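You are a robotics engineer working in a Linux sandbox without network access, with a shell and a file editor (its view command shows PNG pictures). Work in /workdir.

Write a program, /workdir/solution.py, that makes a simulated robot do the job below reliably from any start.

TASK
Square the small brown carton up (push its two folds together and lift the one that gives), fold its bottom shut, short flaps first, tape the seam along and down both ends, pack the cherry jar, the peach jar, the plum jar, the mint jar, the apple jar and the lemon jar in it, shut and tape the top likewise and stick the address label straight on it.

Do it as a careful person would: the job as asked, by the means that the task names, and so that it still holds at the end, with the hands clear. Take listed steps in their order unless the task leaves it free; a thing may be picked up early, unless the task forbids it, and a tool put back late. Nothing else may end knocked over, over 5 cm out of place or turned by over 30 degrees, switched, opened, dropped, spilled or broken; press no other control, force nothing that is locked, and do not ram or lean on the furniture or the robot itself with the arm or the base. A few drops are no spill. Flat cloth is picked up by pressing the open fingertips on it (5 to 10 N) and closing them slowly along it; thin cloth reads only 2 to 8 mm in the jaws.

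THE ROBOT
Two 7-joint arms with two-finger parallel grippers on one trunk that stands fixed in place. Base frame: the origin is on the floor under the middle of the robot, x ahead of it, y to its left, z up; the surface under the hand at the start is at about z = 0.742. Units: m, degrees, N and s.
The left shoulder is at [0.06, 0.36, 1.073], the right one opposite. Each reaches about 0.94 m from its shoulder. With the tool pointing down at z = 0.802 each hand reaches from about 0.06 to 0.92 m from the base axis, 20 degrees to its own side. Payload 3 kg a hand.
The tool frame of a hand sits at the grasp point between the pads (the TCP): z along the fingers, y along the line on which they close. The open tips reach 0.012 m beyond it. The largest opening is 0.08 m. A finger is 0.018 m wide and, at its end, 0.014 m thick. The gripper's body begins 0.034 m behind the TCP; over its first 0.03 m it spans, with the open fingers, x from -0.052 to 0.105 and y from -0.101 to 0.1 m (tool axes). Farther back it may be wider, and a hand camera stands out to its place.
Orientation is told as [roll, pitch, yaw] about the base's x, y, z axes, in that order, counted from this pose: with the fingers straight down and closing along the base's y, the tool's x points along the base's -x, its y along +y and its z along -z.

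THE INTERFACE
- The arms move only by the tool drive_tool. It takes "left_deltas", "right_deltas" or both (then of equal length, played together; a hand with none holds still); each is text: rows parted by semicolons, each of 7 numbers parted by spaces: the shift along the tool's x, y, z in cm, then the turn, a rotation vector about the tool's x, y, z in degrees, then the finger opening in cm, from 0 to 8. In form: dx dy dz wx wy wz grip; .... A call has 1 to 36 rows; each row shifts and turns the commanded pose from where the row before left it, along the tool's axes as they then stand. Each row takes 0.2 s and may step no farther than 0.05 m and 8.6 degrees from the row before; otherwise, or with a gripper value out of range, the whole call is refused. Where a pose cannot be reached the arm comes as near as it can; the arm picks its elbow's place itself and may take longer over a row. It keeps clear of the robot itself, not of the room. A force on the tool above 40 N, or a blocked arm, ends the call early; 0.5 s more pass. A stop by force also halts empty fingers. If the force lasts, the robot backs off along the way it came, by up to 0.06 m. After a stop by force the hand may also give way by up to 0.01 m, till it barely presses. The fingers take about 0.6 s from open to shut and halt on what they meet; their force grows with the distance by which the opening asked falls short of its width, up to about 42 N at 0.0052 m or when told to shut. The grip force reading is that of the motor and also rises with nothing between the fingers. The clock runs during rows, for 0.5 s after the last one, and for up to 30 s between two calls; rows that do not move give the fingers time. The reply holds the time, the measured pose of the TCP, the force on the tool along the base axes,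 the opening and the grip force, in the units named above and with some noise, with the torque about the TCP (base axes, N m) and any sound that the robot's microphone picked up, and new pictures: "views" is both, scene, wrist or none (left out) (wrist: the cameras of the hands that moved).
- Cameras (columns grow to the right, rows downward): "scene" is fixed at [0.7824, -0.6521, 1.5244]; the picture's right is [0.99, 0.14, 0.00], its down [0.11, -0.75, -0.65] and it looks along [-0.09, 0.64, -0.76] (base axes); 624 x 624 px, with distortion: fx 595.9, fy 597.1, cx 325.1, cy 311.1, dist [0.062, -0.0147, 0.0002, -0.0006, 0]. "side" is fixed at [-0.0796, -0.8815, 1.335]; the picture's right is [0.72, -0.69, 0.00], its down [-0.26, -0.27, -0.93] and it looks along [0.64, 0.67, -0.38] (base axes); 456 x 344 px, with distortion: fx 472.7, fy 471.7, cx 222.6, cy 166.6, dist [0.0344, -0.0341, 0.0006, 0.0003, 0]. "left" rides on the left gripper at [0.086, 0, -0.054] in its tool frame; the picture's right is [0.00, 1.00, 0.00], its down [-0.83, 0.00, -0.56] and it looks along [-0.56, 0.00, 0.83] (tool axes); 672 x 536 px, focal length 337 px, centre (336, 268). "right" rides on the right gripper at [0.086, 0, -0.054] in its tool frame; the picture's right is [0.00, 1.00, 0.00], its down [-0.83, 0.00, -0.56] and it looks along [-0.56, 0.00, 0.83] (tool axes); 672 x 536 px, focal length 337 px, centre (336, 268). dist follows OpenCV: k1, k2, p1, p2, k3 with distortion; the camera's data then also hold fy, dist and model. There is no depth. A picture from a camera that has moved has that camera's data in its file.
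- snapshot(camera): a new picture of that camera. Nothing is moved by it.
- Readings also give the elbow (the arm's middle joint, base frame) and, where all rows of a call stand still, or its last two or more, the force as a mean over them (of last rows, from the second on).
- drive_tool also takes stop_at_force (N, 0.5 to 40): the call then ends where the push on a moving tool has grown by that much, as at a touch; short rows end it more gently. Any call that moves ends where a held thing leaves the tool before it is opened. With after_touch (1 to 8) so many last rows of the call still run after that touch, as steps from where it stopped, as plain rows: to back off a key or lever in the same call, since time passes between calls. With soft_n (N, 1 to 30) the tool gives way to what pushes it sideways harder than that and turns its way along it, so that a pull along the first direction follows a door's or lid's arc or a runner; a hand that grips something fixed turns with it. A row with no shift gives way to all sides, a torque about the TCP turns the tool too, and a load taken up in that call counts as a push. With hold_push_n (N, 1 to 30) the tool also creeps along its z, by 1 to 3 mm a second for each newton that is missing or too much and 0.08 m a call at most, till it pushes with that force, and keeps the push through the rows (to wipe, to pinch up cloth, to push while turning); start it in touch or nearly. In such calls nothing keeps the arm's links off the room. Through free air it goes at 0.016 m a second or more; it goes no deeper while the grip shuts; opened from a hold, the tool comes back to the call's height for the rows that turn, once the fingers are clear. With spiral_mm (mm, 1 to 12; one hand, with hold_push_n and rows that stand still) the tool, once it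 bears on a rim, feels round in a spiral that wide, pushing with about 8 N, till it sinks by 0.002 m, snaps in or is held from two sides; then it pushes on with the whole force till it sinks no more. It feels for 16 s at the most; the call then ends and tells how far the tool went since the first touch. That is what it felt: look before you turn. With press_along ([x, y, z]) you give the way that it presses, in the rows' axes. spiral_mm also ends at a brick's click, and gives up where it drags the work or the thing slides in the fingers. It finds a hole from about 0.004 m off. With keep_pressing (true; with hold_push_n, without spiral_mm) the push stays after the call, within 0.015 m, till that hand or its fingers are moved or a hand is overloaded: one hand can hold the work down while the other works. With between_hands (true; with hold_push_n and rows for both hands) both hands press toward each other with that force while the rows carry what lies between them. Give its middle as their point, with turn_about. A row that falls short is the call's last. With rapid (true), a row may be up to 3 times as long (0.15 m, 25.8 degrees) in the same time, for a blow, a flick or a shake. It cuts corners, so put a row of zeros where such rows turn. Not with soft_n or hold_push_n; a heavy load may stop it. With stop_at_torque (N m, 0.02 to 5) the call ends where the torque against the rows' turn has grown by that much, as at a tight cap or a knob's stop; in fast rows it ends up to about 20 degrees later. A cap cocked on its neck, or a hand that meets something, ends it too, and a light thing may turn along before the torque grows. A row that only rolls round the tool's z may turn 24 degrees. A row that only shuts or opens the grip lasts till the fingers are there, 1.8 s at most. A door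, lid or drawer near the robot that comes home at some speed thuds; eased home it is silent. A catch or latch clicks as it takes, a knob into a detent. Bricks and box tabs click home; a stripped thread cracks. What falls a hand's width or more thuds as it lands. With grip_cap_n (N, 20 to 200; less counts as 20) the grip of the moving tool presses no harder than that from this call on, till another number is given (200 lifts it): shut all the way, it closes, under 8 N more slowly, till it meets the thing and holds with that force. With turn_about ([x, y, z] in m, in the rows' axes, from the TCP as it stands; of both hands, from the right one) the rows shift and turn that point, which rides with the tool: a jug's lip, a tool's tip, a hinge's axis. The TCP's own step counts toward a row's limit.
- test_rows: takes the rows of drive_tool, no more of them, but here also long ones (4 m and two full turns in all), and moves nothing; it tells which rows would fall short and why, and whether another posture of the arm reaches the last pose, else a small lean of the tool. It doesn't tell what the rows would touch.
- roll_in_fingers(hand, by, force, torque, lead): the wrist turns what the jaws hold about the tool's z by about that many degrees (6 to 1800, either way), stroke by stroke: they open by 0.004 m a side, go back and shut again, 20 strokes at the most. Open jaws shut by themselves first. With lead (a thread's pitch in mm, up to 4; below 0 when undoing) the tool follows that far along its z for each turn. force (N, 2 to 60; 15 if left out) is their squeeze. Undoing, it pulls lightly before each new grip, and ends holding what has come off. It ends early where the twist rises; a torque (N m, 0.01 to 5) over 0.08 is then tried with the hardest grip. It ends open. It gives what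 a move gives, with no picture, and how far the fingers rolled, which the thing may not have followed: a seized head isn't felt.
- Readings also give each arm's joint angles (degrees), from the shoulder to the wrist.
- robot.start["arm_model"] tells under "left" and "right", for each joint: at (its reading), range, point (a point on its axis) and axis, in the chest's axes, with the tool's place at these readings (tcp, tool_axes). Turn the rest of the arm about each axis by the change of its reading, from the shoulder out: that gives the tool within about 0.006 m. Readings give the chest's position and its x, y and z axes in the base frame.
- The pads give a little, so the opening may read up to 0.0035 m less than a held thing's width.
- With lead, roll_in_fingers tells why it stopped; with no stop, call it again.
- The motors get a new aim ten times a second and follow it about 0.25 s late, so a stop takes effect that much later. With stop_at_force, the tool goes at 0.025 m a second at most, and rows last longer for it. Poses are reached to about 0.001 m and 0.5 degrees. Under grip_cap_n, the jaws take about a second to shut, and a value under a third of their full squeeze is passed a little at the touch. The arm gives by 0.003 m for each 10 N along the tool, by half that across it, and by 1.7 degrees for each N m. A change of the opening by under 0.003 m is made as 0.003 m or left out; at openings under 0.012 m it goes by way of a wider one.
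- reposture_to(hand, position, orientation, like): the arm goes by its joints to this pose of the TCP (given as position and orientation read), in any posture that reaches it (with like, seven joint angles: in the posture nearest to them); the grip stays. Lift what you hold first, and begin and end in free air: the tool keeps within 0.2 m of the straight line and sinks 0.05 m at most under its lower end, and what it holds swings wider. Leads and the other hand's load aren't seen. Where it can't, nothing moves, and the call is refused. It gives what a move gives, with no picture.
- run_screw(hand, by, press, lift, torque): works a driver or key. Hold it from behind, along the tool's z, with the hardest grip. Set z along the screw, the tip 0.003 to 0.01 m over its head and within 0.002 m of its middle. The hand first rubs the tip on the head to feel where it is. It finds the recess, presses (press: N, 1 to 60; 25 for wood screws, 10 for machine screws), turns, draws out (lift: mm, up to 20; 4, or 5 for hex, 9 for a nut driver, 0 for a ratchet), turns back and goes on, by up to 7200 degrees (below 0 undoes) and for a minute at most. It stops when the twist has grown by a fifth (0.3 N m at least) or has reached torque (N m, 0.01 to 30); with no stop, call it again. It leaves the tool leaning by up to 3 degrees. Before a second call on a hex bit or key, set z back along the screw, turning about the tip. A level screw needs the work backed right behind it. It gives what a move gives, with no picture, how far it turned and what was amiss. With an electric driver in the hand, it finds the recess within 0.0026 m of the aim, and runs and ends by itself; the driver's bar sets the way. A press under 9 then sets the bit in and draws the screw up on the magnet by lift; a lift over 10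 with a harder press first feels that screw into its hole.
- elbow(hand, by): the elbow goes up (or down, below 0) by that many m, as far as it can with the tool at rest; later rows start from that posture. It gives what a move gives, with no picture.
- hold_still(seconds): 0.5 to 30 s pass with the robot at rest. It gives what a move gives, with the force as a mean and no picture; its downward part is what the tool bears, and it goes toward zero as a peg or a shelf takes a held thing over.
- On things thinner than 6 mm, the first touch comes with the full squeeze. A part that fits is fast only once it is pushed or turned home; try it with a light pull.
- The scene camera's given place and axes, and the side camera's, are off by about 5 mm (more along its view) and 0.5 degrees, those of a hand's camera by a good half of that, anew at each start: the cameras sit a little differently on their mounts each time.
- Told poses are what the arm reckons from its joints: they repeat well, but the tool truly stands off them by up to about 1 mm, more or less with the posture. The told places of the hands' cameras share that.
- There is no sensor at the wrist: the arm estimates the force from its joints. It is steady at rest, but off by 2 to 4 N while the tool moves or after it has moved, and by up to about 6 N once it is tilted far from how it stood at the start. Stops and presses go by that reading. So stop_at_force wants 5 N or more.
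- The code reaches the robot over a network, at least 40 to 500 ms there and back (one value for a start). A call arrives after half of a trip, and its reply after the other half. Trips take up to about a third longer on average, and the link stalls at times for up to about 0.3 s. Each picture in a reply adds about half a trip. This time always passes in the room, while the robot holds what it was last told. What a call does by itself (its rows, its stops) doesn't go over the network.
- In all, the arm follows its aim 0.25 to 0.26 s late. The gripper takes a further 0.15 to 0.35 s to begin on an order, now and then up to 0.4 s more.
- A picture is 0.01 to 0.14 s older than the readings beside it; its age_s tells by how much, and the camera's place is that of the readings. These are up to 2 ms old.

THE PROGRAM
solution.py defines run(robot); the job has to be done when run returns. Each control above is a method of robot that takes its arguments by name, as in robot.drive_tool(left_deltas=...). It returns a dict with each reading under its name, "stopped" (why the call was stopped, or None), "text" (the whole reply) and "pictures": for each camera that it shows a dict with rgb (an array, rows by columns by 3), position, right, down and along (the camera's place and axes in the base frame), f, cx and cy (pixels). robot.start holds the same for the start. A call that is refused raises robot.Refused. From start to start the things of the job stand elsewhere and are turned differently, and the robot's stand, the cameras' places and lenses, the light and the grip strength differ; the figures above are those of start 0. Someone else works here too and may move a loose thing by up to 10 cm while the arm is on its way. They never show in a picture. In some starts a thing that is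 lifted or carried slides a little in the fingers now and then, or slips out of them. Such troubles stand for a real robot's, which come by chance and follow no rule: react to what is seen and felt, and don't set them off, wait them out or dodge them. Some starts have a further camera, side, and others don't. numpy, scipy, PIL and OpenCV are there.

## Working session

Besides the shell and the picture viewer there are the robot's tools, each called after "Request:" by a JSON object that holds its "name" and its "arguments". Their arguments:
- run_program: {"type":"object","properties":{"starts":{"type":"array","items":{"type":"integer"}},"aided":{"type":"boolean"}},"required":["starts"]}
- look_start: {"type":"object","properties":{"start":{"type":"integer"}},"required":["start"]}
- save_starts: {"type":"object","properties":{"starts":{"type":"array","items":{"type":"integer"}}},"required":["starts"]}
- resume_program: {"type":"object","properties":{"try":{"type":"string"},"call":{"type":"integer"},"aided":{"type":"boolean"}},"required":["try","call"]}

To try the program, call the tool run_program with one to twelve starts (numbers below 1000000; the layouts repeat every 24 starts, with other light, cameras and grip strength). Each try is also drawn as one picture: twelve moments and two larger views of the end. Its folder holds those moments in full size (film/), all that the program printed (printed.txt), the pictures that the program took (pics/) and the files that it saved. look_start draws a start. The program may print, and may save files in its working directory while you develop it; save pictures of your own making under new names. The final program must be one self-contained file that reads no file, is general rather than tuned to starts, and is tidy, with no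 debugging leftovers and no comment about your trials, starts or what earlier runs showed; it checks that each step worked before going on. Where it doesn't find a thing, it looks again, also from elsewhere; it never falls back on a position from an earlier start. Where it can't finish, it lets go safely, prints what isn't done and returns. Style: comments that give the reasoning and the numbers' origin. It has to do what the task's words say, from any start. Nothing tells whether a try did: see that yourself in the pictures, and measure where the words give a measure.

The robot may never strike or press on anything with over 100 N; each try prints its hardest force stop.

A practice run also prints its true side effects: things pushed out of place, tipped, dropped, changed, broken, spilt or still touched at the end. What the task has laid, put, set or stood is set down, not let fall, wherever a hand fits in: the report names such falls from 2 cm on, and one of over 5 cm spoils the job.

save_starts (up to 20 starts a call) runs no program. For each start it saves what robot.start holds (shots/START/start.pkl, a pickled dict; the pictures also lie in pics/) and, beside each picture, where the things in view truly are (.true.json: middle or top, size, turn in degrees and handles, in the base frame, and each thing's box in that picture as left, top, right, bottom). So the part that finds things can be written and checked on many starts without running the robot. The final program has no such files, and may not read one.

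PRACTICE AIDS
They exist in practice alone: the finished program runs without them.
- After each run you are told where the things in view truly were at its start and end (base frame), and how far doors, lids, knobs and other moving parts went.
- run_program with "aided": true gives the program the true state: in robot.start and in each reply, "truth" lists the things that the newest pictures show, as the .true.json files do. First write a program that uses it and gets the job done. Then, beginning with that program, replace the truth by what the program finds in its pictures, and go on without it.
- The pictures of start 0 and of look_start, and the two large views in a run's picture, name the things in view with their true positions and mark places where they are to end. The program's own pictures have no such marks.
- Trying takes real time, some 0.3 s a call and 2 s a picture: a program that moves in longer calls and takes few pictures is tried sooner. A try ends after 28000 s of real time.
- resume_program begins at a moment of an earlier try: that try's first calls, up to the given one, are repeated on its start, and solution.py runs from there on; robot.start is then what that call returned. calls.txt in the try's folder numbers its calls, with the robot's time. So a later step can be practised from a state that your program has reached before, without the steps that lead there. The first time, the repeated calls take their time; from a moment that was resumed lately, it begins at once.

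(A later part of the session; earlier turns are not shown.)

Request:
{"name": "resume_program", "arguments": {"try": "083_start116", "call": 408, "aided": true}}

```text
start 116: the program ran to its end; ended at 844 s after 72 calls; force stops 0; side effects: none; picture: runs/084_start116/film.png
truly, at the start (base frame, m): cherry jar middle [0.628, 0.261, 0.77], turned 161.0 degrees; small brown carton inside top [0.679, 0.086, 0.82], turned -97.0 degrees; peach jar middle [0.729, 0.295, 0.77], turned -90.0 degrees; plum jar middle [0.823, 0.292, 0.77], turned -84.0 degrees; mint jar middle [0.674, -0.364, 0.77], turned 160.0 degrees; apple jar middle [0.633, -0.207, 0.77], turned 70.0 degrees; lemon jar middle [0.755, -0.215, 0.77], turned -62.0 degrees; address label middle [0.757, -0.335, 0.817], turned -90.0 degrees; label feeder middle [0.783, -0.335, 0.779], turned -90.0 degrees; small brown carton right bottom flap middle [0.618, -0.088, 0.746], turned to -0.0 degrees (shut 90.0, open 0.0); small brown carton right wall middle [0.697, -0.098, 0.746], turned to 2.0 degrees (shut 90.0, open 0.0); small brown carton back bottom flap middle [0.618, -0.058, 0.753], turned to 0.0 degrees (shut 90.0, open 0.0); small brown carton back wall middle [0.701, -0.068, 0.753], turned to 178.0 degrees (shut 90.0, open 0.0); small brown carton right top flap middle [0.777, -0.107, 0.746], turned to -0.0 degrees (shut 90.0, open 0.0); small brown carton left bottom flap middle [0.643, 0.121, 0.75], turned to 0.0 degrees (shut 90.0, open 0.0); small brown carton back top flap middle [0.784, -0.078, 0.753], turned to 0.0 degrees (shut 90.0, open 0.0)
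truly, at the end (base frame, m): small brown carton middle [0.638, -0.044, 0.789], turned -159.0 degrees; cherry jar middle [0.621, 0.003, 0.773], turned -166.0 degrees; small brown carton inside top [0.611, 0.028, 0.75], turned -159.0 degrees; peach jar middle [0.603, 0.053, 0.773], turned -152.0 degrees; plum jar middle [0.642, 0.092, 0.777], turned -59.0 degrees; apple jar middle [0.582, -0.036, 0.777], turned -127.0 degrees; lemon jar middle [0.561, 0.025, 0.777], turned 89.0 degrees; address label middle [0.757, -0.335, 0.817], turned -90.0 degrees; small brown carton back top flap middle [0.598, 0.064, 0.835], turned to 90.2 degrees (shut 90.0, open 0.0); small brown carton front top flap middle [0.625, -0.008, 0.835], turned to 90.2 degrees (shut 90.0, open 0.0); small brown carton back wall middle [0.584, 0.1, 0.789], turned to 90.0 degrees (shut 90.0, open 0.0); small brown carton left top flap middle [0.676, 0.052, 0.831], turned to 89.9 degrees (shut 90.0, open 0.0); small brown carton right top flap middle [0.547, 0.004, 0.831], turned to 89.9 degrees (shut 90.0, open 0.0); small brown carton left wall middle [0.711, 0.065, 0.789], turned to 90.0 degrees (shut 90.0, open 0.0); small brown carton back bottom flap middle [0.598, 0.064, 0.744], turned to 90.0 degrees (shut 90.0, open 0.0); small brown carton right wall middle [0.511, -0.01, 0.789], turned to 90.0 degrees (shut 90.0, open 0.0)
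truly, parts that move: small brown carton right bottom flap turns from 90 (shut) to 0 (open) degrees: -0 at the start, -0 to 109 on the way, 89.7 at the end; small brown carton right wall turns from 90 (shut) to 0 (open) degrees: 2 at the start, 2 to 135 on the way, 90 at the end; small brown carton back bottom flap turns from 90 (shut) to 0 (open) degrees: 0 at the start, -148.9 to 90.3 on the way, 90 at the end; small brown carton back wall turns from 90 (shut) to 0 (open) degrees: 178 at the start, 45 to 178 on the way, 90 at the end; small brown carton right top flap turns from 90 (shut) to 0 (open) degrees: -0 at the start, -0 to 103.9 on the way, 89.9 at the end; small brown carton left bottom flap turns from 90 (shut) to 0 (open) degrees: 0 at the start, 0 to 109.5 on the way, 89.7 at the end; small brown carton back top flap turns from 90 (shut) to 0 (open) degrees: 0 at the start, -149.8 to 90.3 on the way, 90.2 at the end; small brown carton left wall turns from 90 (shut) to 0 (open) degrees: 2 at the start, 2 to 135 on the way, 90 at the end
```

```bash
cd /workdir && Q=1 ./C 084_start116 "STEP 10" | sed -n 1,14p; tail -4 runs/084_start116/log.txt | cut -c1-200
```

```text
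== STEP 10 tape the top (call 408, t 715)
409 :1396 RP |l .712,.378,.981 lag -0.9,0.4,0.3 g79.9/0 
411 :1396 RP |l .724,.427,.981 lag 0.3,-0.3,0.3 g79.9/0 
  LOC find_gun:1383 gun_outline .6789 .4262 -1.5 [.011] share 0.82
413 :1400  |l .729,.425,.840 lag -0.3,-0.1,0.1 g79.9/0 
  LOC find_gun:1383 gun_outline .6793 .4272 -1.8 [.011] share 0.94
415 :1403  |l .729,.425,.780 lag -0.2,-0.5,0.1 g50.0/0 
416 :1404  |l .730,.426,.766 lag 0.4,-0.1,0.1 g50.0/0 
417 :1405  |l .729,.426,.760 lag -0.3,0.1,0.2 g50.0/0 
418 :1406  |l .729,.426,.760 lag -0.6,0.0,-0.1 g22.0/30 
  HUB [304 294 290 288 282 280 278 402 262 258]
420 :1424  |l .728,.426,.780 lag -0.9,-0.1,0.1 g22.0/30 K0 ROL -0.5,0.7,-1.5 T0.34 
421 :1425  |l .729,.426,.960 lag 0.0,0.1,-0.1 g22.0/30 K0 ROL 0.4,0.7,-0.1 T0.33 
422 :1426 RP |l .620,.276,1.100 lag 0.1,-0.3,-0.3 g22.0/30 
  TAPE [39. 38. 38. 40.]
    TRUTH box 0.6110 0.0275 0.7890 psi 20.6 age 0 ctn [0.638, -0.044, 0.789] y-159.0 t90 riwa 90 babo 90 bawa 90 rito 90 lebo 90 bato 90 lewa 90 leto 90 frbo 90 frto 90
    cherr 0.621,0.003,0.773 peach 0.603,0.053,0.773 plum  0.642,0.092,0.777 mint  0.663,0.030,0.777 apple 0.582,-0.036,0.777 lemon 0.561,0.025,0.777 addre 0.757,-0.335,0.817 y-90.0 t0 red t 0.682,0.42
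== END OK t 844
```

```bash
cd /workdir && ./mk final && cp solution.py final_085.py && tail -14 solution.py
```

```text
                arms.go(hand, arms.aim[hand].raised_to(1.05), step=0.015)


def run(robot):
    job = Job(robot)
    steps = job.steps()
    for index, (name, step) in enumerate(steps):
        try:
            step()
        except (Trouble, robot.Refused) as trouble:
            job.let_go()
            print(f"Stopped: {trouble}. Not done: {'; '.join(name for name, _ in steps[index:])}.")
            return
    print("The carton is packed, taped and labelled.")
```

Request:
{"name": "run_program", "arguments": {"starts": [120,121,122,123,124,125,126,127,128,129,130,131]}}

```text
start 120: the program ran to its end; ended at 928 s after 502 calls; force stops 0; side effects: none; picture: runs/085_start120/film.png
truly, at the start (base frame, m): small brown carton middle [0.71, 0.045, 0.744], turned -90.0 degrees; cherry jar middle [0.645, 0.215, 0.77], turned -105.0 degrees; small brown carton inside top [0.67, 0.045, 0.82], turned -90.0 degrees; peach jar middle [0.736, 0.18, 0.77], turned -87.0 degrees; plum jar middle [0.809, 0.215, 0.77], turned -91.0 degrees; mint jar middle [0.636, -0.4, 0.77], turned -87.0 degrees; apple jar middle [0.667, -0.257, 0.77], turned -166.0 degrees; lemon jar middle [0.897, -0.303, 0.77], turned -11.0 degrees; address label middle [0.76, -0.395, 0.817], turned -90.0 degrees; small brown carton left bottom flap middle [0.63, 0.075, 0.75], turned to 0.0 degrees (shut 90.0, open 0.0); small brown carton front bottom flap middle [0.626, 0.045, 0.744], turned to 0.0 degrees (shut 90.0, open 0.0); small brown carton right bottom flap middle [0.63, -0.135, 0.746], turned to -0.0 degrees (shut 90.0, open 0.0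); small brown carton back bottom flap middle [0.626, -0.105, 0.753], turned to 0.0 degrees (shut 90.0, open 0.0); small brown carton left wall middle [0.71, 0.075, 0.75], turned to 2.0 degrees (shut 90.0, open 0.0); red tape gun middle [0.759, 0.349, 0.771], turned 10.0 degrees; small brown carton right wall middle [0.71, -0.135, 0.746], turned to 2.0 degrees (shut 90.0, open 0.0)
truly, at the end (base frame, m): small brown carton middle [0.637, -0.047, 0.789], turned -160.0 degrees; cherry jar middle [0.619, 0.001, 0.773], turned -92.0 degrees; small brown carton inside top [0.611, 0.025, 0.75], turned -160.0 degrees; peach jar middle [0.601, 0.051, 0.773], turned -72.0 degrees; plum jar middle [0.642, 0.089, 0.777], turned -125.0 degrees; mint jar middle [0.662, 0.028, 0.777], turned -62.0 degrees; apple jar middle [0.58, -0.038, 0.777], turned 9.0 degrees; lemon jar middle [0.559, 0.022, 0.777], turned -84.0 degrees; address label middle [0.622, -0.007, 0.837], turned -70.0 degrees; small brown carton back top flap middle [0.596, 0.061, 0.835], turned to 90.2 degrees (shut 90.0, open 0.0); small brown carton back wall middle [0.583, 0.097, 0.789], turned to 90.6 degrees (shut 90.0, open 0.0); label feeder middle [0.786, -0.395, 0.779], turned -90.0 degrees; small brown carton left top flap middle [0.675, 0.048, 0.831], turned to 89.9 degrees (shut 90.0, open 0.0); red tape gun middle [0.761, 0.348, 0.771], turned 8.0 degrees; small brown carton right top flap middle [0.546, 0.002, 0.831], turned to 89.9 degrees (shut 90.0, open 0.0); small brown carton front top flap middle [0.624, -0.011, 0.835], turned to 90.2 degrees (shut 90.0, open 0.0)
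truly, parts that move: small brown carton left bottom flap turns from 90 (shut) to 0 (open) degrees: 0 at the start, 0 to 108.2 on the way, 89.7 at the end; small brown carton front bottom flap turns from 90 (shut) to 0 (open) degrees: 0 at the start, -149.2 to 90.3 on the way, 90 at the end; small brown carton right bottom flap turns from 90 (shut) to 0 (open) degrees: -0 at the start, -0 to 108.3 on the way, 89.7 at the end; small brown carton back bottom flap turns from 90 (shut) to 0 (open) degrees: 0 at the start, -147.7 to 90.3 on the way, 90 at the end; small brown carton left wall turns from 90 (shut) to 0 (open) degrees: 2 at the start, 2 to 135 on the way, 89.4 at the end; small brown carton right wall turns from 90 (shut) to 0 (open) degrees: 2 at the start, 2 to 135 on the way, 89.4 at the end; small brown carton left top flap turns from 90 (shut) to 0 (open) degrees: 0 at the start, -1.2 to 101.2 on the way, 89.9 at the end; small brown carton back wall turns from 90 (shut) to 0 (open) degrees: 178 at the start, 45 to 178 on the way, 90.6 at the end
The carton is packed, taped and labelled.

start 121: the program ran to its end; ended at 1069 s after 520 calls; force stops 0; side effects: none; picture: runs/085_start121/film.png
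truly, at the start (base frame, m): small brown carton middle [0.642, 0.169, 0.744], turned -77.0 degrees; cherry jar middle [0.625, 0.363, 0.77], turned -122.0 degrees; small brown carton inside top [0.603, 0.16, 0.82], turned -77.0 degrees; peach jar middle [0.72, 0.382, 0.77], turned -5.0 degrees; plum jar middle [0.796, 0.363, 0.77], turned 80.0 degrees; mint jar middle [0.663, -0.207, 0.77], turned -48.0 degrees; apple jar middle [0.765, -0.108, 0.77], turned 106.0 degrees; lemon jar middle [0.9, -0.147, 0.77], turned 32.0 degrees; address label middle [0.76, -0.245, 0.817], turned -90.0 degrees; small brown carton left wall middle [0.635, 0.199, 0.75], turned to 2.0 degrees (shut 90.0, open 0.0); small brown carton left bottom flap middle [0.557, 0.18, 0.75], turned to 0.0 degrees (shut 90.0, open 0.0); small brown carton right bottom flap middle [0.606, -0.024, 0.746], turned to -0.0 degrees (shut 90.0, open 0.0); small brown carton left top flap middle [0.713, 0.217, 0.75], turned to 0.0 degrees (shut 90.0, open 0.0); small brown carton back bottom flap middle [0.595, 0.004, 0.753], turned to 0.0 degrees (shut 90.0, open 0.0); label feeder middle [0.786, -0.245, 0.779], turned -90.0 degrees; small brown carton front bottom flap middle [0.56, 0.15, 0.744], turned to 0.0 degrees (shut 90.0, open 0.0)
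truly, at the end (base frame, m): small brown carton middle [0.636, -0.036, 0.789], turned -160.0 degrees; cherry jar middle [0.619, 0.01, 0.773], turned 177.0 degrees; small brown carton inside top [0.609, 0.037, 0.75], turned -160.0 degrees; peach jar middle [0.6, 0.061, 0.773], turned -15.0 degrees; plum jar middle [0.638, 0.099, 0.777], turned 98.0 degrees; apple jar middle [0.581, -0.029, 0.777], turned -142.0 degrees; lemon jar middle [0.561, 0.033, 0.777], turned -28.0 degrees; address label middle [0.62, 0.004, 0.837], turned -70.0 degrees; label feeder middle [0.786, -0.245, 0.779], turned -90.0 degrees; small brown carton back wall middle [0.582, 0.109, 0.789], turned to 90.5 degrees (shut 90.0, open 0.0); small brown carton back top flap middle [0.595, 0.073, 0.835], turned to 90.2 degrees (shut 90.0, open 0.0); small brown carton front top flap middle [0.623, 0.0, 0.835], turned to 90.2 degrees (shut 90.0, open 0.0); small brown carton right top flap middle [0.544, 0.013, 0.831], turned to 89.9 degrees (shut 90.0, open 0.0); red tape gun middle [0.808, 0.51, 0.771], turned 6.0 degrees; small brown carton right wall middle [0.508, 0.0, 0.789], turned to 89.5 degrees (shut 90.0, open 0.0)
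truly, parts that move: small brown carton left wall turns from 90 (shut) to 0 (open) degrees: 2 at the start, 2 to 135 on the way, 89.5 at the end; small brown carton left bottom flap turns from 90 (shut) to 0 (open) degrees: 0 at the start, 0 to 109.2 on the way, 89.7 at the end; small brown carton right bottom flap turns from 90 (shut) to 0 (open) degrees: -0 at the start, -0 to 109.4 on the way, 89.7 at the end; small brown carton left top flap turns from 90 (shut) to 0 (open) degrees: 0 at the start, -0.9 to 103.5 on the way, 89.9 at the end; small brown carton back bottom flap turns from 90 (shut) to 0 (open) degrees: 0 at the start, -150.2 to 90.3 on the way, 90 at the end; small brown carton front bottom flap turns from 90 (shut) to 0 (open) degrees: 0 at the start, -147.8 to 90.3 on the way, 90 at the end; small brown carton front top flap turns from 90 (shut) to 0 (open) degrees: 0 at the start, -147.9 to 90.3 on the way, 90.2 at the end; small brown carton right wall turns from 90 (shut) to 0 (open) degrees: 2 at the start, 2 to 135 on the way, 89.5 at the end
The carton is packed, taped and labelled.

start 122: the program ran to its end; ended at 945 s after 480 calls; force stops 0; side effects: none; picture: runs/085_start122/film.png
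truly, at the start (base frame, m): small brown carton middle [0.644, 0.107, 0.744], turned -89.0 degrees; cherry jar middle [0.597, 0.315, 0.77], turned 15.0 degrees; small brown carton inside top [0.604, 0.107, 0.82], turned -89.0 degrees; peach jar middle [0.686, 0.281, 0.77], turned -89.0 degrees; plum jar middle [0.786, 0.284, 0.77], turned -80.0 degrees; mint jar middle [0.66, -0.287, 0.77], turned -102.0 degrees; apple jar middle [0.563, -0.226, 0.77], turned 66.0 degrees; lemon jar middle [0.804, -0.218, 0.77], turned -120.0 degrees; address label middle [0.769, -0.336, 0.817], turned -98.0 degrees; small brown carton left bottom flap middle [0.563, 0.136, 0.75], turned to 0.0 degrees (shut 90.0, open 0.0); small brown carton front bottom flap middle [0.56, 0.106, 0.744], turned to 0.0 degrees (shut 90.0, open 0.0); small brown carton left wall middle [0.643, 0.137, 0.75], turned to 2.0 degrees (shut 90.0, open 0.0); small brown carton left top flap middle [0.723, 0.139, 0.75], turned to 0.0 degrees (shut 90.0, open 0.0); small brown carton back bottom flap middle [0.563, -0.044, 0.753], turned to 0.0 degrees (shut 90.0, open 0.0); small brown carton front top flap middle [0.728, 0.109, 0.744], turned to 0.0 degrees (shut 90.0, open 0.0); small brown carton right wall middle [0.647, -0.073, 0.746], turned to 2.0 degrees (shut 90.0, open 0.0)
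truly, at the end (base frame, m): small brown carton middle [0.624, -0.044, 0.789], turned -159.0 degrees; cherry jar middle [0.601, 0.002, 0.773], turned 28.0 degrees; small brown carton inside top [0.597, 0.028, 0.75], turned -159.0 degrees; peach jar middle [0.586, 0.053, 0.773], turned -111.0 degrees; plum jar middle [0.624, 0.093, 0.777], turned -24.0 degrees; mint jar middle [0.645, 0.033, 0.777], turned -90.0 degrees; apple jar middle [0.561, -0.037, 0.777], turned -140.0 degrees; lemon jar middle [0.542, 0.025, 0.777], turned 52.0 degrees; address label middle [0.609, -0.003, 0.837], turned -70.0 degrees; small brown carton back top flap middle [0.582, 0.064, 0.835], turned to 90.2 degrees (shut 90.0, open 0.0); small brown carton back wall middle [0.568, 0.099, 0.789], turned to 90.9 degrees (shut 90.0, open 0.0); label feeder middle [0.795, -0.339, 0.779], turned -99.0 degrees; small brown carton left top flap middle [0.661, 0.051, 0.831], turned to 89.9 degrees (shut 90.0, open 0.0); small brown carton front top flap middle [0.611, -0.008, 0.835], turned to 90.2 degrees (shut 90.0, open 0.0); small brown carton right top flap middle [0.532, 0.004, 0.831], turned to 89.9 degrees (shut 90.0, open 0.0); red tape gun middle [0.812, 0.434, 0.771], turned -1.0 degrees
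truly, parts that move: small brown carton left bottom flap turns from 90 (shut) to 0 (open) degrees: 0 at the start, 0 to 110 on the way, 89.7 at the end; small brown carton front bottom flap turns from 90 (shut) to 0 (open) degrees: 0 at the start, -148.5 to 90.3 on the way, 90 at the end; small brown carton left wall turns from 90 (shut) to 0 (open) degrees: 2 at the start, 2 to 135 on the way, 89.1 at the end; small brown carton left top flap turns from 90 (shut) to 0 (open) degrees: 0 at the start, -1 to 102.8 on the way, 89.9 at the end; small brown carton back bottom flap turns from 90 (shut) to 0 (open) degrees: 0 at the start, -150.4 to 90.3 on the way, 90 at the end; small brown carton front top flap turns from 90 (shut) to 0 (open) degrees: 0 at the start, -148.4 to 90.3 on the way, 90.2 at the end; small brown carton right wall turns from 90 (shut) to 0 (open) degrees: 2 at the start, 2 to 135 on the way, 89.1 at the end; small brown carton right top flap turns from 90 (shut) to 0 (open) degrees: -0 at the start, -0 to 103.9 on the way, 89.9 at the end
The carton is packed, taped and labelled.

start 123: the program ran to its end; ended at 1073 s after 505 calls; force stops 0; side effects: none; picture: runs/085_start123/film.png
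truly, at the start (base frame, m): small brown carton middle [0.699, 0.082, 0.744], turned -97.0 degrees; cherry jar middle [0.6, 0.291, 0.77], turned -119.0 degrees; small brown carton inside top [0.659, 0.087, 0.82], turned -97.0 degrees; peach jar middle [0.722, 0.244, 0.77], turned -94.0 degrees; plum jar middle [0.849, 0.289, 0.77], turned -115.0 degrees; mint jar middle [0.642, -0.232, 0.77], turned 66.0 degrees; apple jar middle [0.932, -0.306, 0.77], turned -37.0 degrees; lemon jar middle [0.775, -0.237, 0.77], turned 177.0 degrees; address label middle [0.731, -0.343, 0.817], turned -95.0 degrees; small brown carton left bottom flap middle [0.623, 0.122, 0.75], turned to 0.0 degrees (shut 90.0, open 0.0); small brown carton front bottom flap middle [0.616, 0.093, 0.744], turned to 0.0 degrees (shut 90.0, open 0.0); small brown carton right bottom flap middle [0.596, -0.086, 0.746], turned to -0.0 degrees (shut 90.0, open 0.0); small brown carton right wall middle [0.676, -0.096, 0.746], turned to 2.0 degrees (shut 90.0, open 0.0); small brown carton left wall middle [0.703, 0.112, 0.75], turned to 2.0 degrees (shut 90.0, open 0.0); small brown carton back bottom flap middle [0.596, -0.056, 0.753], turned to 0.0 degrees (shut 90.0, open 0.0); small brown carton back wall middle [0.679, -0.066, 0.753], turned to 178.0 degrees (shut 90.0, open 0.0)
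truly, at the end (base frame, m): small brown carton middle [0.637, -0.047, 0.789], turned -160.0 degrees; cherry jar middle [0.619, -0.002, 0.773], turned -103.0 degrees; small brown carton inside top [0.611, 0.026, 0.75], turned -160.0 degrees; peach jar middle [0.6, 0.049, 0.773], turned -76.0 degrees; plum jar middle [0.637, 0.087, 0.777], turned -81.0 degrees; mint jar middle [0.661, 0.027, 0.777], turned 59.0 degrees; apple jar middle [0.58, -0.04, 0.777], turned -80.0 degrees; lemon jar middle [0.558, 0.021, 0.777], turned -37.0 degrees; address label middle [0.625, -0.005, 0.837], turned -70.0 degrees; label feeder middle [0.758, -0.345, 0.779], turned -96.0 degrees; small brown carton back top flap middle [0.596, 0.062, 0.835], turned to 90.2 degrees (shut 90.0, open 0.0); small brown carton back wall middle [0.583, 0.097, 0.789], turned to 90.5 degrees (shut 90.0, open 0.0); small brown carton left top flap middle [0.675, 0.049, 0.831], turned to 89.9 degrees (shut 90.0, open 0.0); small brown carton front top flap middle [0.624, -0.011, 0.835], turned to 90.2 degrees (shut 90.0, open 0.0); small brown carton right top flap middle [0.546, 0.002, 0.831], turned to 89.9 degrees (shut 90.0, open 0.0); small brown carton right wall middle [0.51, -0.011, 0.789], turned to 89.5 degrees (shut 90.0, open 0.0)
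truly, parts that move: small brown carton left bottom flap turns from 90 (shut) to 0 (open) degrees: 0 at the start, 0 to 109.5 on the way, 89.7 at the end; small brown carton front bottom flap turns from 90 (shut) to 0 (open) degrees: 0 at the start, -147.9 to 90.3 on the way, 90 at the end; small brown carton right bottom flap turns from 90 (shut) to 0 (open) degrees: -0 at the start, -0 to 109 on the way, 89.7 at the end; small brown carton right wall turns from 90 (shut) to 0 (open) degrees: 2 at the start, 2 to 135 on the way, 89.5 at the end; small brown carton left wall turns from 90 (shut) to 0 (open) degrees: 2 at the start, 2 to 135 on the way, 89.5 at the end; small brown carton back bottom flap turns from 90 (shut) to 0 (open) degrees: 0 at the start, -150.4 to 90.3 on the way, 90 at the end; small brown carton back wall turns from 90 (shut) to 0 (open) degrees: 178 at the start, 45 to 178 on the way, 90.5 at the end; small brown carton left top flap turns from 90 (shut) to 0 (open) degrees: 0 at the start, -1.3 to 102.7 on the way, 89.9 at the end
The carton is packed, taped and labelled.

start 124: the program ran to its end; ended at 141 s after 77 calls; force stops 0; side effects: none; picture: runs/085_start124/film.png
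truly, at the start (base frame, m): cherry jar middle [0.621, 0.316, 0.77], turned 120.0 degrees; small brown carton inside top [0.682, 0.116, 0.82], turned -90.0 degrees; peach jar middle [0.725, 0.323, 0.77], turned -114.0 degrees; plum jar middle [0.802, 0.329, 0.77], turned -101.0 degrees; mint jar middle [0.759, -0.179, 0.77], turned -51.0 degrees; apple jar middle [0.653, -0.294, 0.77], turned 51.0 degrees; lemon jar middle [0.601, -0.168, 0.77], turned -74.0 degrees; address label middle [0.873, -0.241, 0.817], turned -92.0 degrees; small brown carton left bottom flap middle [0.641, 0.146, 0.75], turned to 0.0 degrees (shut 90.0, open 0.0); small brown carton front bottom flap middle [0.637, 0.116, 0.744], turned to 0.0 degrees (shut 90.0, open 0.0); small brown carton right bottom flap middle [0.643, -0.064, 0.746], turned to -0.0 degrees (shut 90.0, open 0.0); small brown carton back bottom flap middle [0.639, -0.034, 0.753], turned to 0.0 degrees (shut 90.0, open 0.0); small brown carton left wall middle [0.721, 0.146, 0.75], turned to 2.0 degrees (shut 90.0, open 0.0); small brown carton right wall middle [0.723, -0.064, 0.746], turned to 2.0 degrees (shut 90.0, open 0.0); small brown carton back wall middle [0.722, -0.034, 0.753], turned to 178.0 degrees (shut 90.0, open 0.0)
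truly, at the end (base frame, m): small brown carton middle [0.718, 0.121, 0.747], turned -88.0 degrees; cherry jar middle [0.591, 0.324, 0.77], turned 120.0 degrees; small brown carton inside top [0.678, 0.117, 0.824], turned -88.0 degrees; peach jar middle [0.591, 0.394, 0.77], turned -69.0 degrees; plum jar middle [0.802, 0.329, 0.77], turned -101.0 degrees; mint jar middle [0.796, -0.126, 0.772], turned 9.0 degrees; apple jar middle [0.653, -0.294, 0.77], turned 51.0 degrees; lemon jar middle [0.59, -0.236, 0.77], turned -81.0 degrees; address label middle [0.873, -0.241, 0.817], turned -92.0 degrees; label feeder middle [0.899, -0.242, 0.779], turned -92.0 degrees; small brown carton right wall middle [0.725, -0.059, 0.744], turned to 2.0 degrees (shut 90.0, open 0.0); small brown carton back wall middle [0.724, -0.029, 0.751], turned to 178.0 degrees (shut 90.0, open 0.0); small brown carton back top flap middle [0.808, -0.026, 0.751], turned to 0.1 degrees (shut 90.0, open 0.0); small brown carton right bottom flap middle [0.645, -0.062, 0.744], turned to 0.0 degrees (shut 90.0, open 0.0); small brown carton back bottom flap middle [0.64, -0.033, 0.751], turned to -0.0 degrees (shut 90.0, open 0.0); carton leaflet middle [0.953, 0.061, 0.875], turned -90.0 degrees
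truly, parts that move: small brown carton left bottom flap turns from 90 (shut) to 0 (open) degrees: 0 at the start, 0 to 0 on the way, 0 at the end; small brown carton front bottom flap turns from 90 (shut) to 0 (open) degrees: 0 at the start, 0 to 0 on the way, 0 at the end; small brown carton right bottom flap turns from 90 (shut) to 0 (open) degrees: -0 at the start, -0 to -0 on the way, 0 at the end; small brown carton back bottom flap turns from 90 (shut) to 0 (open) degrees: 0 at the start, 0 to 0 on the way, -0 at the end; small brown carton left wall turns from 90 (shut) to 0 (open) degrees: 2 at the start, 2 to 2 on the way, 2 at the end; small brown carton right wall turns from 90 (shut) to 0 (open) degrees: 2 at the start, 2 to 2 on the way, 2 at the end; small brown carton back wall turns from 90 (shut) to 0 (open) degrees: 178 at the start, 178 to 178 on the way, 178 at the end; small brown carton left top flap turns from 90 (shut) to 0 (open) degrees: 0 at the start, 0 to 0 on the way, 0 at the end
Stopped: the mint jar slipped out and is not to be seen standing. Not done: square the carton up; stand it bottom up; spread the long bottom flaps; fold the bottom shut; tape the bottom; turn the carton over; spread the long top flaps; pack the jars; fold the top shut; tape the top; stick the label on.

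start 125: the program ran to its end; ended at 975 s after 509 calls; force stops 0; side effects: none; picture: runs/085_start125/film.png
truly, at the start (base frame, m): small brown carton middle [0.67, 0.028, 0.744], turned -77.0 degrees; cherry jar middle [0.714, 0.182, 0.77], turned 10.0 degrees; small brown carton inside top [0.632, 0.019, 0.82], turned -77.0 degrees; peach jar middle [0.63, 0.229, 0.77], turned 66.0 degrees; plum jar middle [0.86, 0.209, 0.77], turned -73.0 degrees; mint jar middle [0.627, -0.344, 0.77], turned -48.0 degrees; apple jar middle [0.711, -0.26, 0.77], turned -56.0 degrees; lemon jar middle [0.79, -0.292, 0.77], turned -173.0 degrees; address label middle [0.783, -0.393, 0.817], turned -91.0 degrees; small brown carton left bottom flap middle [0.586, 0.04, 0.75], turned to 0.0 degrees (shut 90.0, open 0.0); small brown carton back bottom flap middle [0.621, -0.137, 0.753], turned to 0.0 degrees (shut 90.0, open 0.0); small brown carton front bottom flap middle [0.588, 0.01, 0.744], turned to 0.0 degrees (shut 90.0, open 0.0); small brown carton left wall middle [0.664, 0.057, 0.75], turned to 2.0 degrees (shut 90.0, open 0.0); small brown carton right bottom flap middle [0.632, -0.165, 0.746], turned to -0.0 degrees (shut 90.0, open 0.0); small brown carton left top flap middle [0.742, 0.075, 0.75], turned to 0.0 degrees (shut 90.0, open 0.0); small brown carton back wall middle [0.703, -0.118, 0.753], turned to 178.0 degrees (shut 90.0, open 0.0)
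truly, at the end (base frame, m): small brown carton middle [0.643, -0.044, 0.789], turned -160.0 degrees; cherry jar middle [0.621, 0.002, 0.773], turned -4.0 degrees; small brown carton inside top [0.617, 0.028, 0.75], turned -160.0 degrees; plum jar middle [0.641, 0.094, 0.777], turned -58.0 degrees; mint jar middle [0.664, 0.033, 0.777], turned 45.0 degrees; apple jar middle [0.585, -0.037, 0.777], turned 144.0 degrees; lemon jar middle [0.561, 0.024, 0.777], turned -45.0 degrees; address label middle [0.633, -0.005, 0.837], turned -69.0 degrees; small brown carton back top flap middle [0.601, 0.064, 0.835], turned to 90.2 degrees (shut 90.0, open 0.0); small brown carton back wall middle [0.587, 0.1, 0.789], turned to 91.0 degrees (shut 90.0, open 0.0); small brown carton left top flap middle [0.68, 0.051, 0.831], turned to 89.9 degrees (shut 90.0, open 0.0); small brown carton right top flap middle [0.551, 0.004, 0.831], turned to 89.9 degrees (shut 90.0, open 0.0); label feeder middle [0.809, -0.394, 0.779], turned -91.0 degrees; small brown carton front top flap middle [0.63, -0.008, 0.835], turned to 90.2 degrees (shut 90.0, open 0.0); small brown carton back bottom flap middle [0.601, 0.064, 0.744], turned to 90.0 degrees (shut 90.0, open 0.0); small brown carton left wall middle [0.715, 0.065, 0.789], turned to 89.0 degrees (shut 90.0, open 0.0)
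truly, parts that move: small brown carton left bottom flap turns from 90 (shut) to 0 (open) degrees: 0 at the start, 0 to 110 on the way, 89.7 at the end; small brown carton back bottom flap turns from 90 (shut) to 0 (open) degrees: 0 at the start, -150.2 to 90.4 on the way, 90 at the end; small brown carton front bottom flap turns from 90 (shut) to 0 (open) degrees: 0 at the start, -148 to 90.3 on the way, 90 at the end; small brown carton left wall turns from 90 (shut) to 0 (open) degrees: 2 at the start, 2 to 135 on the way, 89 at the end; small brown carton right bottom flap turns from 90 (shut) to 0 (open) degrees: -0 at the start, -0 to 111.1 on the way, 89.7 at the end; small brown carton left top flap turns from 90 (shut) to 0 (open) degrees: 0 at the start, -1.3 to 103.5 on the way, 89.9 at the end; small brown carton back wall turns from 90 (shut) to 0 (open) degrees: 178 at the start, 45 to 178 on the way, 91 at the end; small brown carton front top flap turns from 90 (shut) to 0 (open) degrees: 0 at the start, -147.7 to 90.3 on the way, 90.2 at the end
The carton is packed, taped and labelled.

start 126: the program ran to its end; ended at 1147 s after 504 calls; force stops 0; side effects: none; picture: runs/085_start126/film.png
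truly, at the start (base frame, m): small brown carton middle [0.641, 0.176, 0.744], turned -75.0 degrees; cherry jar middle [0.636, 0.385, 0.77], turned -150.0 degrees; small brown carton inside top [0.603, 0.166, 0.82], turned -75.0 degrees; peach jar middle [0.712, 0.369, 0.77], turned 165.0 degrees; plum jar middle [0.844, 0.391, 0.77], turned -76.0 degrees; mint jar middle [0.88, -0.159, 0.77], turned 85.0 degrees; apple jar middle [0.773, -0.122, 0.77], turned -103.0 degrees; lemon jar middle [0.632, -0.213, 0.77], turned -64.0 degrees; address label middle [0.737, -0.235, 0.817], turned -83.0 degrees; small brown carton left bottom flap middle [0.556, 0.185, 0.75], turned to 0.0 degrees (shut 90.0, open 0.0); small brown carton left wall middle [0.633, 0.205, 0.75], turned to 2.0 degrees (shut 90.0, open 0.0); small brown carton front bottom flap middle [0.56, 0.155, 0.744], turned to 0.0 degrees (shut 90.0, open 0.0); small brown carton right bottom flap middle [0.61, -0.018, 0.746], turned to -0.0 degrees (shut 90.0, open 0.0); small brown carton back bottom flap middle [0.598, 0.01, 0.753], turned to 0.0 degrees (shut 90.0, open 0.0); small brown carton left top flap middle [0.71, 0.226, 0.75], turned to 0.0 degrees (shut 90.0, open 0.0); label feeder middle [0.762, -0.232, 0.779], turned -83.0 degrees
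truly, at the end (base frame, m): small brown carton middle [0.634, -0.028, 0.789], turned -160.0 degrees; small brown carton inside top [0.607, 0.044, 0.75], turned -160.0 degrees; peach jar middle [0.596, 0.07, 0.773], turned 134.0 degrees; plum jar middle [0.636, 0.107, 0.777], turned -58.0 degrees; mint jar middle [0.658, 0.047, 0.777], turned -97.0 degrees; apple jar middle [0.577, -0.019, 0.777], turned 9.0 degrees; lemon jar middle [0.555, 0.041, 0.777], turned 159.0 degrees; address label middle [0.616, 0.012, 0.837], turned -69.0 degrees; label feeder middle [0.762, -0.232, 0.779], turned -83.0 degrees; small brown carton back wall middle [0.578, 0.116, 0.789], turned to 91.0 degrees (shut 90.0, open 0.0); small brown carton back top flap middle [0.591, 0.08, 0.835], turned to 90.2 degrees (shut 90.0, open 0.0); red tape gun middle [0.773, 0.546, 0.771], turned 8.0 degrees; small brown carton front top flap middle [0.62, 0.008, 0.835], turned to 90.2 degrees (shut 90.0, open 0.0); small brown carton right top flap middle [0.541, 0.021, 0.831], turned to 89.9 degrees (shut 90.0, open 0.0); small brown carton right wall middle [0.506, 0.007, 0.789], turned to 89.0 degrees (shut 90.0, open 0.0)
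truly, parts that move: small brown carton left bottom flap turns from 90 (shut) to 0 (open) degrees: 0 at the start, 0 to 109.1 on the way, 89.7 at the end; small brown carton left wall turns from 90 (shut) to 0 (open) degrees: 2 at the start, 2 to 135 on the way, 89 at the end; small brown carton front bottom flap turns from 90 (shut) to 0 (open) degrees: 0 at the start, -148.8 to 90.3 on the way, 90 at the end; small brown carton right bottom flap turns from 90 (shut) to 0 (open) degrees: -0 at the start, -0 to 109 on the way, 89.7 at the end; small brown carton back bottom flap turns from 90 (shut) to 0 (open) degrees: 0 at the start, -150.1 to 90.3 on the way, 90 at the end; small brown carton left top flap turns from 90 (shut) to 0 (open) degrees: 0 at the start, -1 to 101.5 on the way, 89.9 at the end; small brown carton front top flap turns from 90 (shut) to 0 (open) degrees: 0 at the start, -148.9 to 90.3 on the way, 90.2 at the end; small brown carton right wall turns from 90 (shut) to 0 (open) degrees: 2 at the start, 2 to 135 on the way, 89 at the end
The carton is packed, taped and labelled.

start 127: the program ran to its end; ended at 979 s after 520 calls; force stops 0; side effects: none; picture: runs/085_start127/film.png
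truly, at the start (base frame, m): small brown carton middle [0.744, 0.189, 0.744], turned -99.0 degrees; cherry jar middle [0.65, 0.376, 0.77], turned -99.0 degrees; small brown carton inside top [0.705, 0.195, 0.82], turned -99.0 degrees; peach jar middle [0.729, 0.355, 0.77], turned -123.0 degrees; plum jar middle [0.819, 0.377, 0.77], turned 93.0 degrees; mint jar middle [0.9, -0.191, 0.77], turned 174.0 degrees; apple jar middle [0.666, -0.093, 0.77], turned -64.0 degrees; lemon jar middle [0.687, -0.248, 0.77], turned 103.0 degrees; address label middle [0.767, -0.25, 0.817], turned -87.0 degrees; small brown carton left bottom flap middle [0.67, 0.231, 0.75], turned to 0.0 degrees (shut 90.0, open 0.0); small brown carton front bottom flap middle [0.661, 0.202, 0.744], turned to 0.0 degrees (shut 90.0, open 0.0); small brown carton right bottom flap middle [0.636, 0.024, 0.746], turned to -0.0 degrees (shut 90.0, open 0.0); label feeder middle [0.793, -0.249, 0.779], turned -87.0 degrees; small brown carton back bottom flap middle [0.637, 0.054, 0.753], turned to 0.0 degrees (shut 90.0, open 0.0); small brown carton right wall middle [0.715, 0.011, 0.746], turned to 2.0 degrees (shut 90.0, open 0.0); small brown carton back wall middle [0.72, 0.041, 0.753], turned to 178.0 degrees (shut 90.0, open 0.0)
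truly, at the end (base frame, m): small brown carton middle [0.64, -0.045, 0.789], turned -160.0 degrees; cherry jar middle [0.622, 0.003, 0.773], turned 124.0 degrees; small brown carton inside top [0.613, 0.027, 0.75], turned -160.0 degrees; peach jar middle [0.603, 0.054, 0.773], turned -153.0 degrees; plum jar middle [0.643, 0.092, 0.777], turned 99.0 degrees; mint jar middle [0.664, 0.031, 0.777], turned -65.0 degrees; apple jar middle [0.586, -0.033, 0.777], turned 93.0 degrees; lemon jar middle [0.562, 0.026, 0.777], turned 173.0 degrees; address label middle [0.624, -0.006, 0.837], turned -70.0 degrees; label feeder middle [0.793, -0.249, 0.779], turned -88.0 degrees; small brown carton back wall middle [0.585, 0.098, 0.789], turned to 90.6 degrees (shut 90.0, open 0.0); small brown carton back top flap middle [0.598, 0.062, 0.835], turned to 90.2 degrees (shut 90.0, open 0.0); small brown carton front top flap middle [0.626, -0.01, 0.835], turned to 90.2 degrees (shut 90.0, open 0.0); small brown carton right top flap middle [0.548, 0.003, 0.831], turned to 89.9 degrees (shut 90.0, open 0.0); small brown carton right wall middle [0.512, -0.01, 0.789], turned to 89.4 degrees (shut 90.0, open 0.0)
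truly, parts that move: small brown carton left bottom flap turns from 90 (shut) to 0 (open) degrees: 0 at the start, 0 to 109.6 on the way, 89.7 at the end; small brown carton front bottom flap turns from 90 (shut) to 0 (open) degrees: 0 at the start, -148.2 to 90.3 on the way, 90 at the end; small brown carton right bottom flap turns from 90 (shut) to 0 (open) degrees: -0 at the start, -0 to 109.9 on the way, 89.7 at the end; small brown carton back bottom flap turns from 90 (shut) to 0 (open) degrees: 0 at the start, -150.2 to 90.3 on the way, 90 at the end; small brown carton right wall turns from 90 (shut) to 0 (open) degrees: 2 at the start, 2 to 135 on the way, 89.4 at the end; small brown carton back wall turns from 90 (shut) to 0 (open) degrees: 178 at the start, 45 to 178 on the way, 90.6 at the end; small brown carton left wall turns from 90 (shut) to 0 (open) degrees: 2 at the start, 2 to 135 on the way, 89.4 at the end; small brown carton right top flap turns from 90 (shut) to 0 (open) degrees: -0 at the start, -0 to 103 on the way, 89.9 at the end
The carton is packed, taped and labelled.

start 128: the program ran to its end; ended at 926 s after 482 calls; force stops 0; side effects: none; picture: runs/085_start128/film.png
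truly, at the start (base frame, m): small brown carton middle [0.67, 0.1, 0.744], turned -91.0 degrees; cherry jar middle [0.638, 0.264, 0.77], turned -98.0 degrees; small brown carton inside top [0.63, 0.101, 0.82], turned -91.0 degrees; peach jar middle [0.716, 0.28, 0.77], turned -7.0 degrees; plum jar middle [0.801, 0.249, 0.77], turned -87.0 degrees; mint jar middle [0.634, -0.266, 0.77], turned -154.0 degrees; apple jar middle [0.747, -0.244, 0.77], turned -178.0 degrees; lemon jar middle [0.819, -0.215, 0.77], turned 10.0 degrees; address label middle [0.76, -0.345, 0.817], turned -90.0 degrees; small brown carton left bottom flap middle [0.59, 0.131, 0.75], turned to 0.0 degrees (shut 90.0, open 0.0); small brown carton left wall middle [0.67, 0.13, 0.75], turned to 2.0 degrees (shut 90.0, open 0.0); small brown carton front bottom flap middle [0.586, 0.101, 0.744], turned to 0.0 degrees (shut 90.0, open 0.0); small brown carton right wall middle [0.668, -0.08, 0.746], turned to 2.0 degrees (shut 90.0, open 0.0); small brown carton right bottom flap middle [0.588, -0.079, 0.746], turned to -0.0 degrees (shut 90.0, open 0.0); label feeder middle [0.786, -0.345, 0.779], turned -90.0 degrees; small brown carton left top flap middle [0.75, 0.129, 0.75], turned to 0.0 degrees (shut 90.0, open 0.0)
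truly, at the end (base frame, m): small brown carton middle [0.639, -0.044, 0.789], turned -160.0 degrees; cherry jar middle [0.62, 0.001, 0.773], turned -79.0 degrees; small brown carton inside top [0.613, 0.028, 0.75], turned -160.0 degrees; peach jar middle [0.602, 0.051, 0.773], turned 7.0 degrees; plum jar middle [0.642, 0.09, 0.777], turned -59.0 degrees; mint jar middle [0.664, 0.029, 0.777], turned -173.0 degrees; address label middle [0.626, -0.005, 0.837], turned -70.0 degrees; small brown carton back top flap middle [0.598, 0.064, 0.835], turned to 90.2 degrees (shut 90.0, open 0.0); small brown carton back wall middle [0.585, 0.1, 0.789], turned to 90.9 degrees (shut 90.0, open 0.0); label feeder middle [0.786, -0.345, 0.779], turned -90.0 degrees; red tape gun middle [0.789, 0.427, 0.771], turned 17.0 degrees; small brown carton left top flap middle [0.677, 0.051, 0.831], turned to 89.9 degrees (shut 90.0, open 0.0); small brown carton right top flap middle [0.547, 0.005, 0.831], turned to 89.9 degrees (shut 90.0, open 0.0); small brown carton front top flap middle [0.626, -0.008, 0.835], turned to 90.2 degrees (shut 90.0, open 0.0); small brown carton right wall middle [0.512, -0.008, 0.789], turned to 89.1 degrees (shut 90.0, open 0.0)
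truly, parts that move: small brown carton left bottom flap turns from 90 (shut) to 0 (open) degrees: 0 at the start, 0 to 110.3 on the way, 89.7 at the end; small brown carton left wall turns from 90 (shut) to 0 (open) degrees: 2 at the start, 2 to 135 on the way, 89.1 at the end; small brown carton front bottom flap turns from 90 (shut) to 0 (open) degrees: 0 at the start, -148 to 90.3 on the way, 90 at the end; small brown carton right wall turns from 90 (shut) to 0 (open) degrees: 2 at the start, 2 to 135 on the way, 89.1 at the end; small brown carton right bottom flap turns from 90 (shut) to 0 (open) degrees: -0 at the start, -0 to 109.8 on the way, 89.7 at the end; small brown carton left top flap turns from 90 (shut) to 0 (open) degrees: 0 at the start, -1.3 to 103.6 on the way, 89.9 at the end; small brown carton front top flap turns from 90 (shut) to 0 (open) degrees: 0 at the start, -148.2 to 90.3 on the way, 90.2 at the end; small brown carton right top flap turns from 90 (shut) to 0 (open) degrees: -0 at the start, -0 to 103 on the way, 89.9 at the end
The carton is packed, taped and labelled.

start 129: the program ran to its end; ended at 896 s after 473 calls; force stops 0; side effects: none; picture: runs/085_start129/film.png
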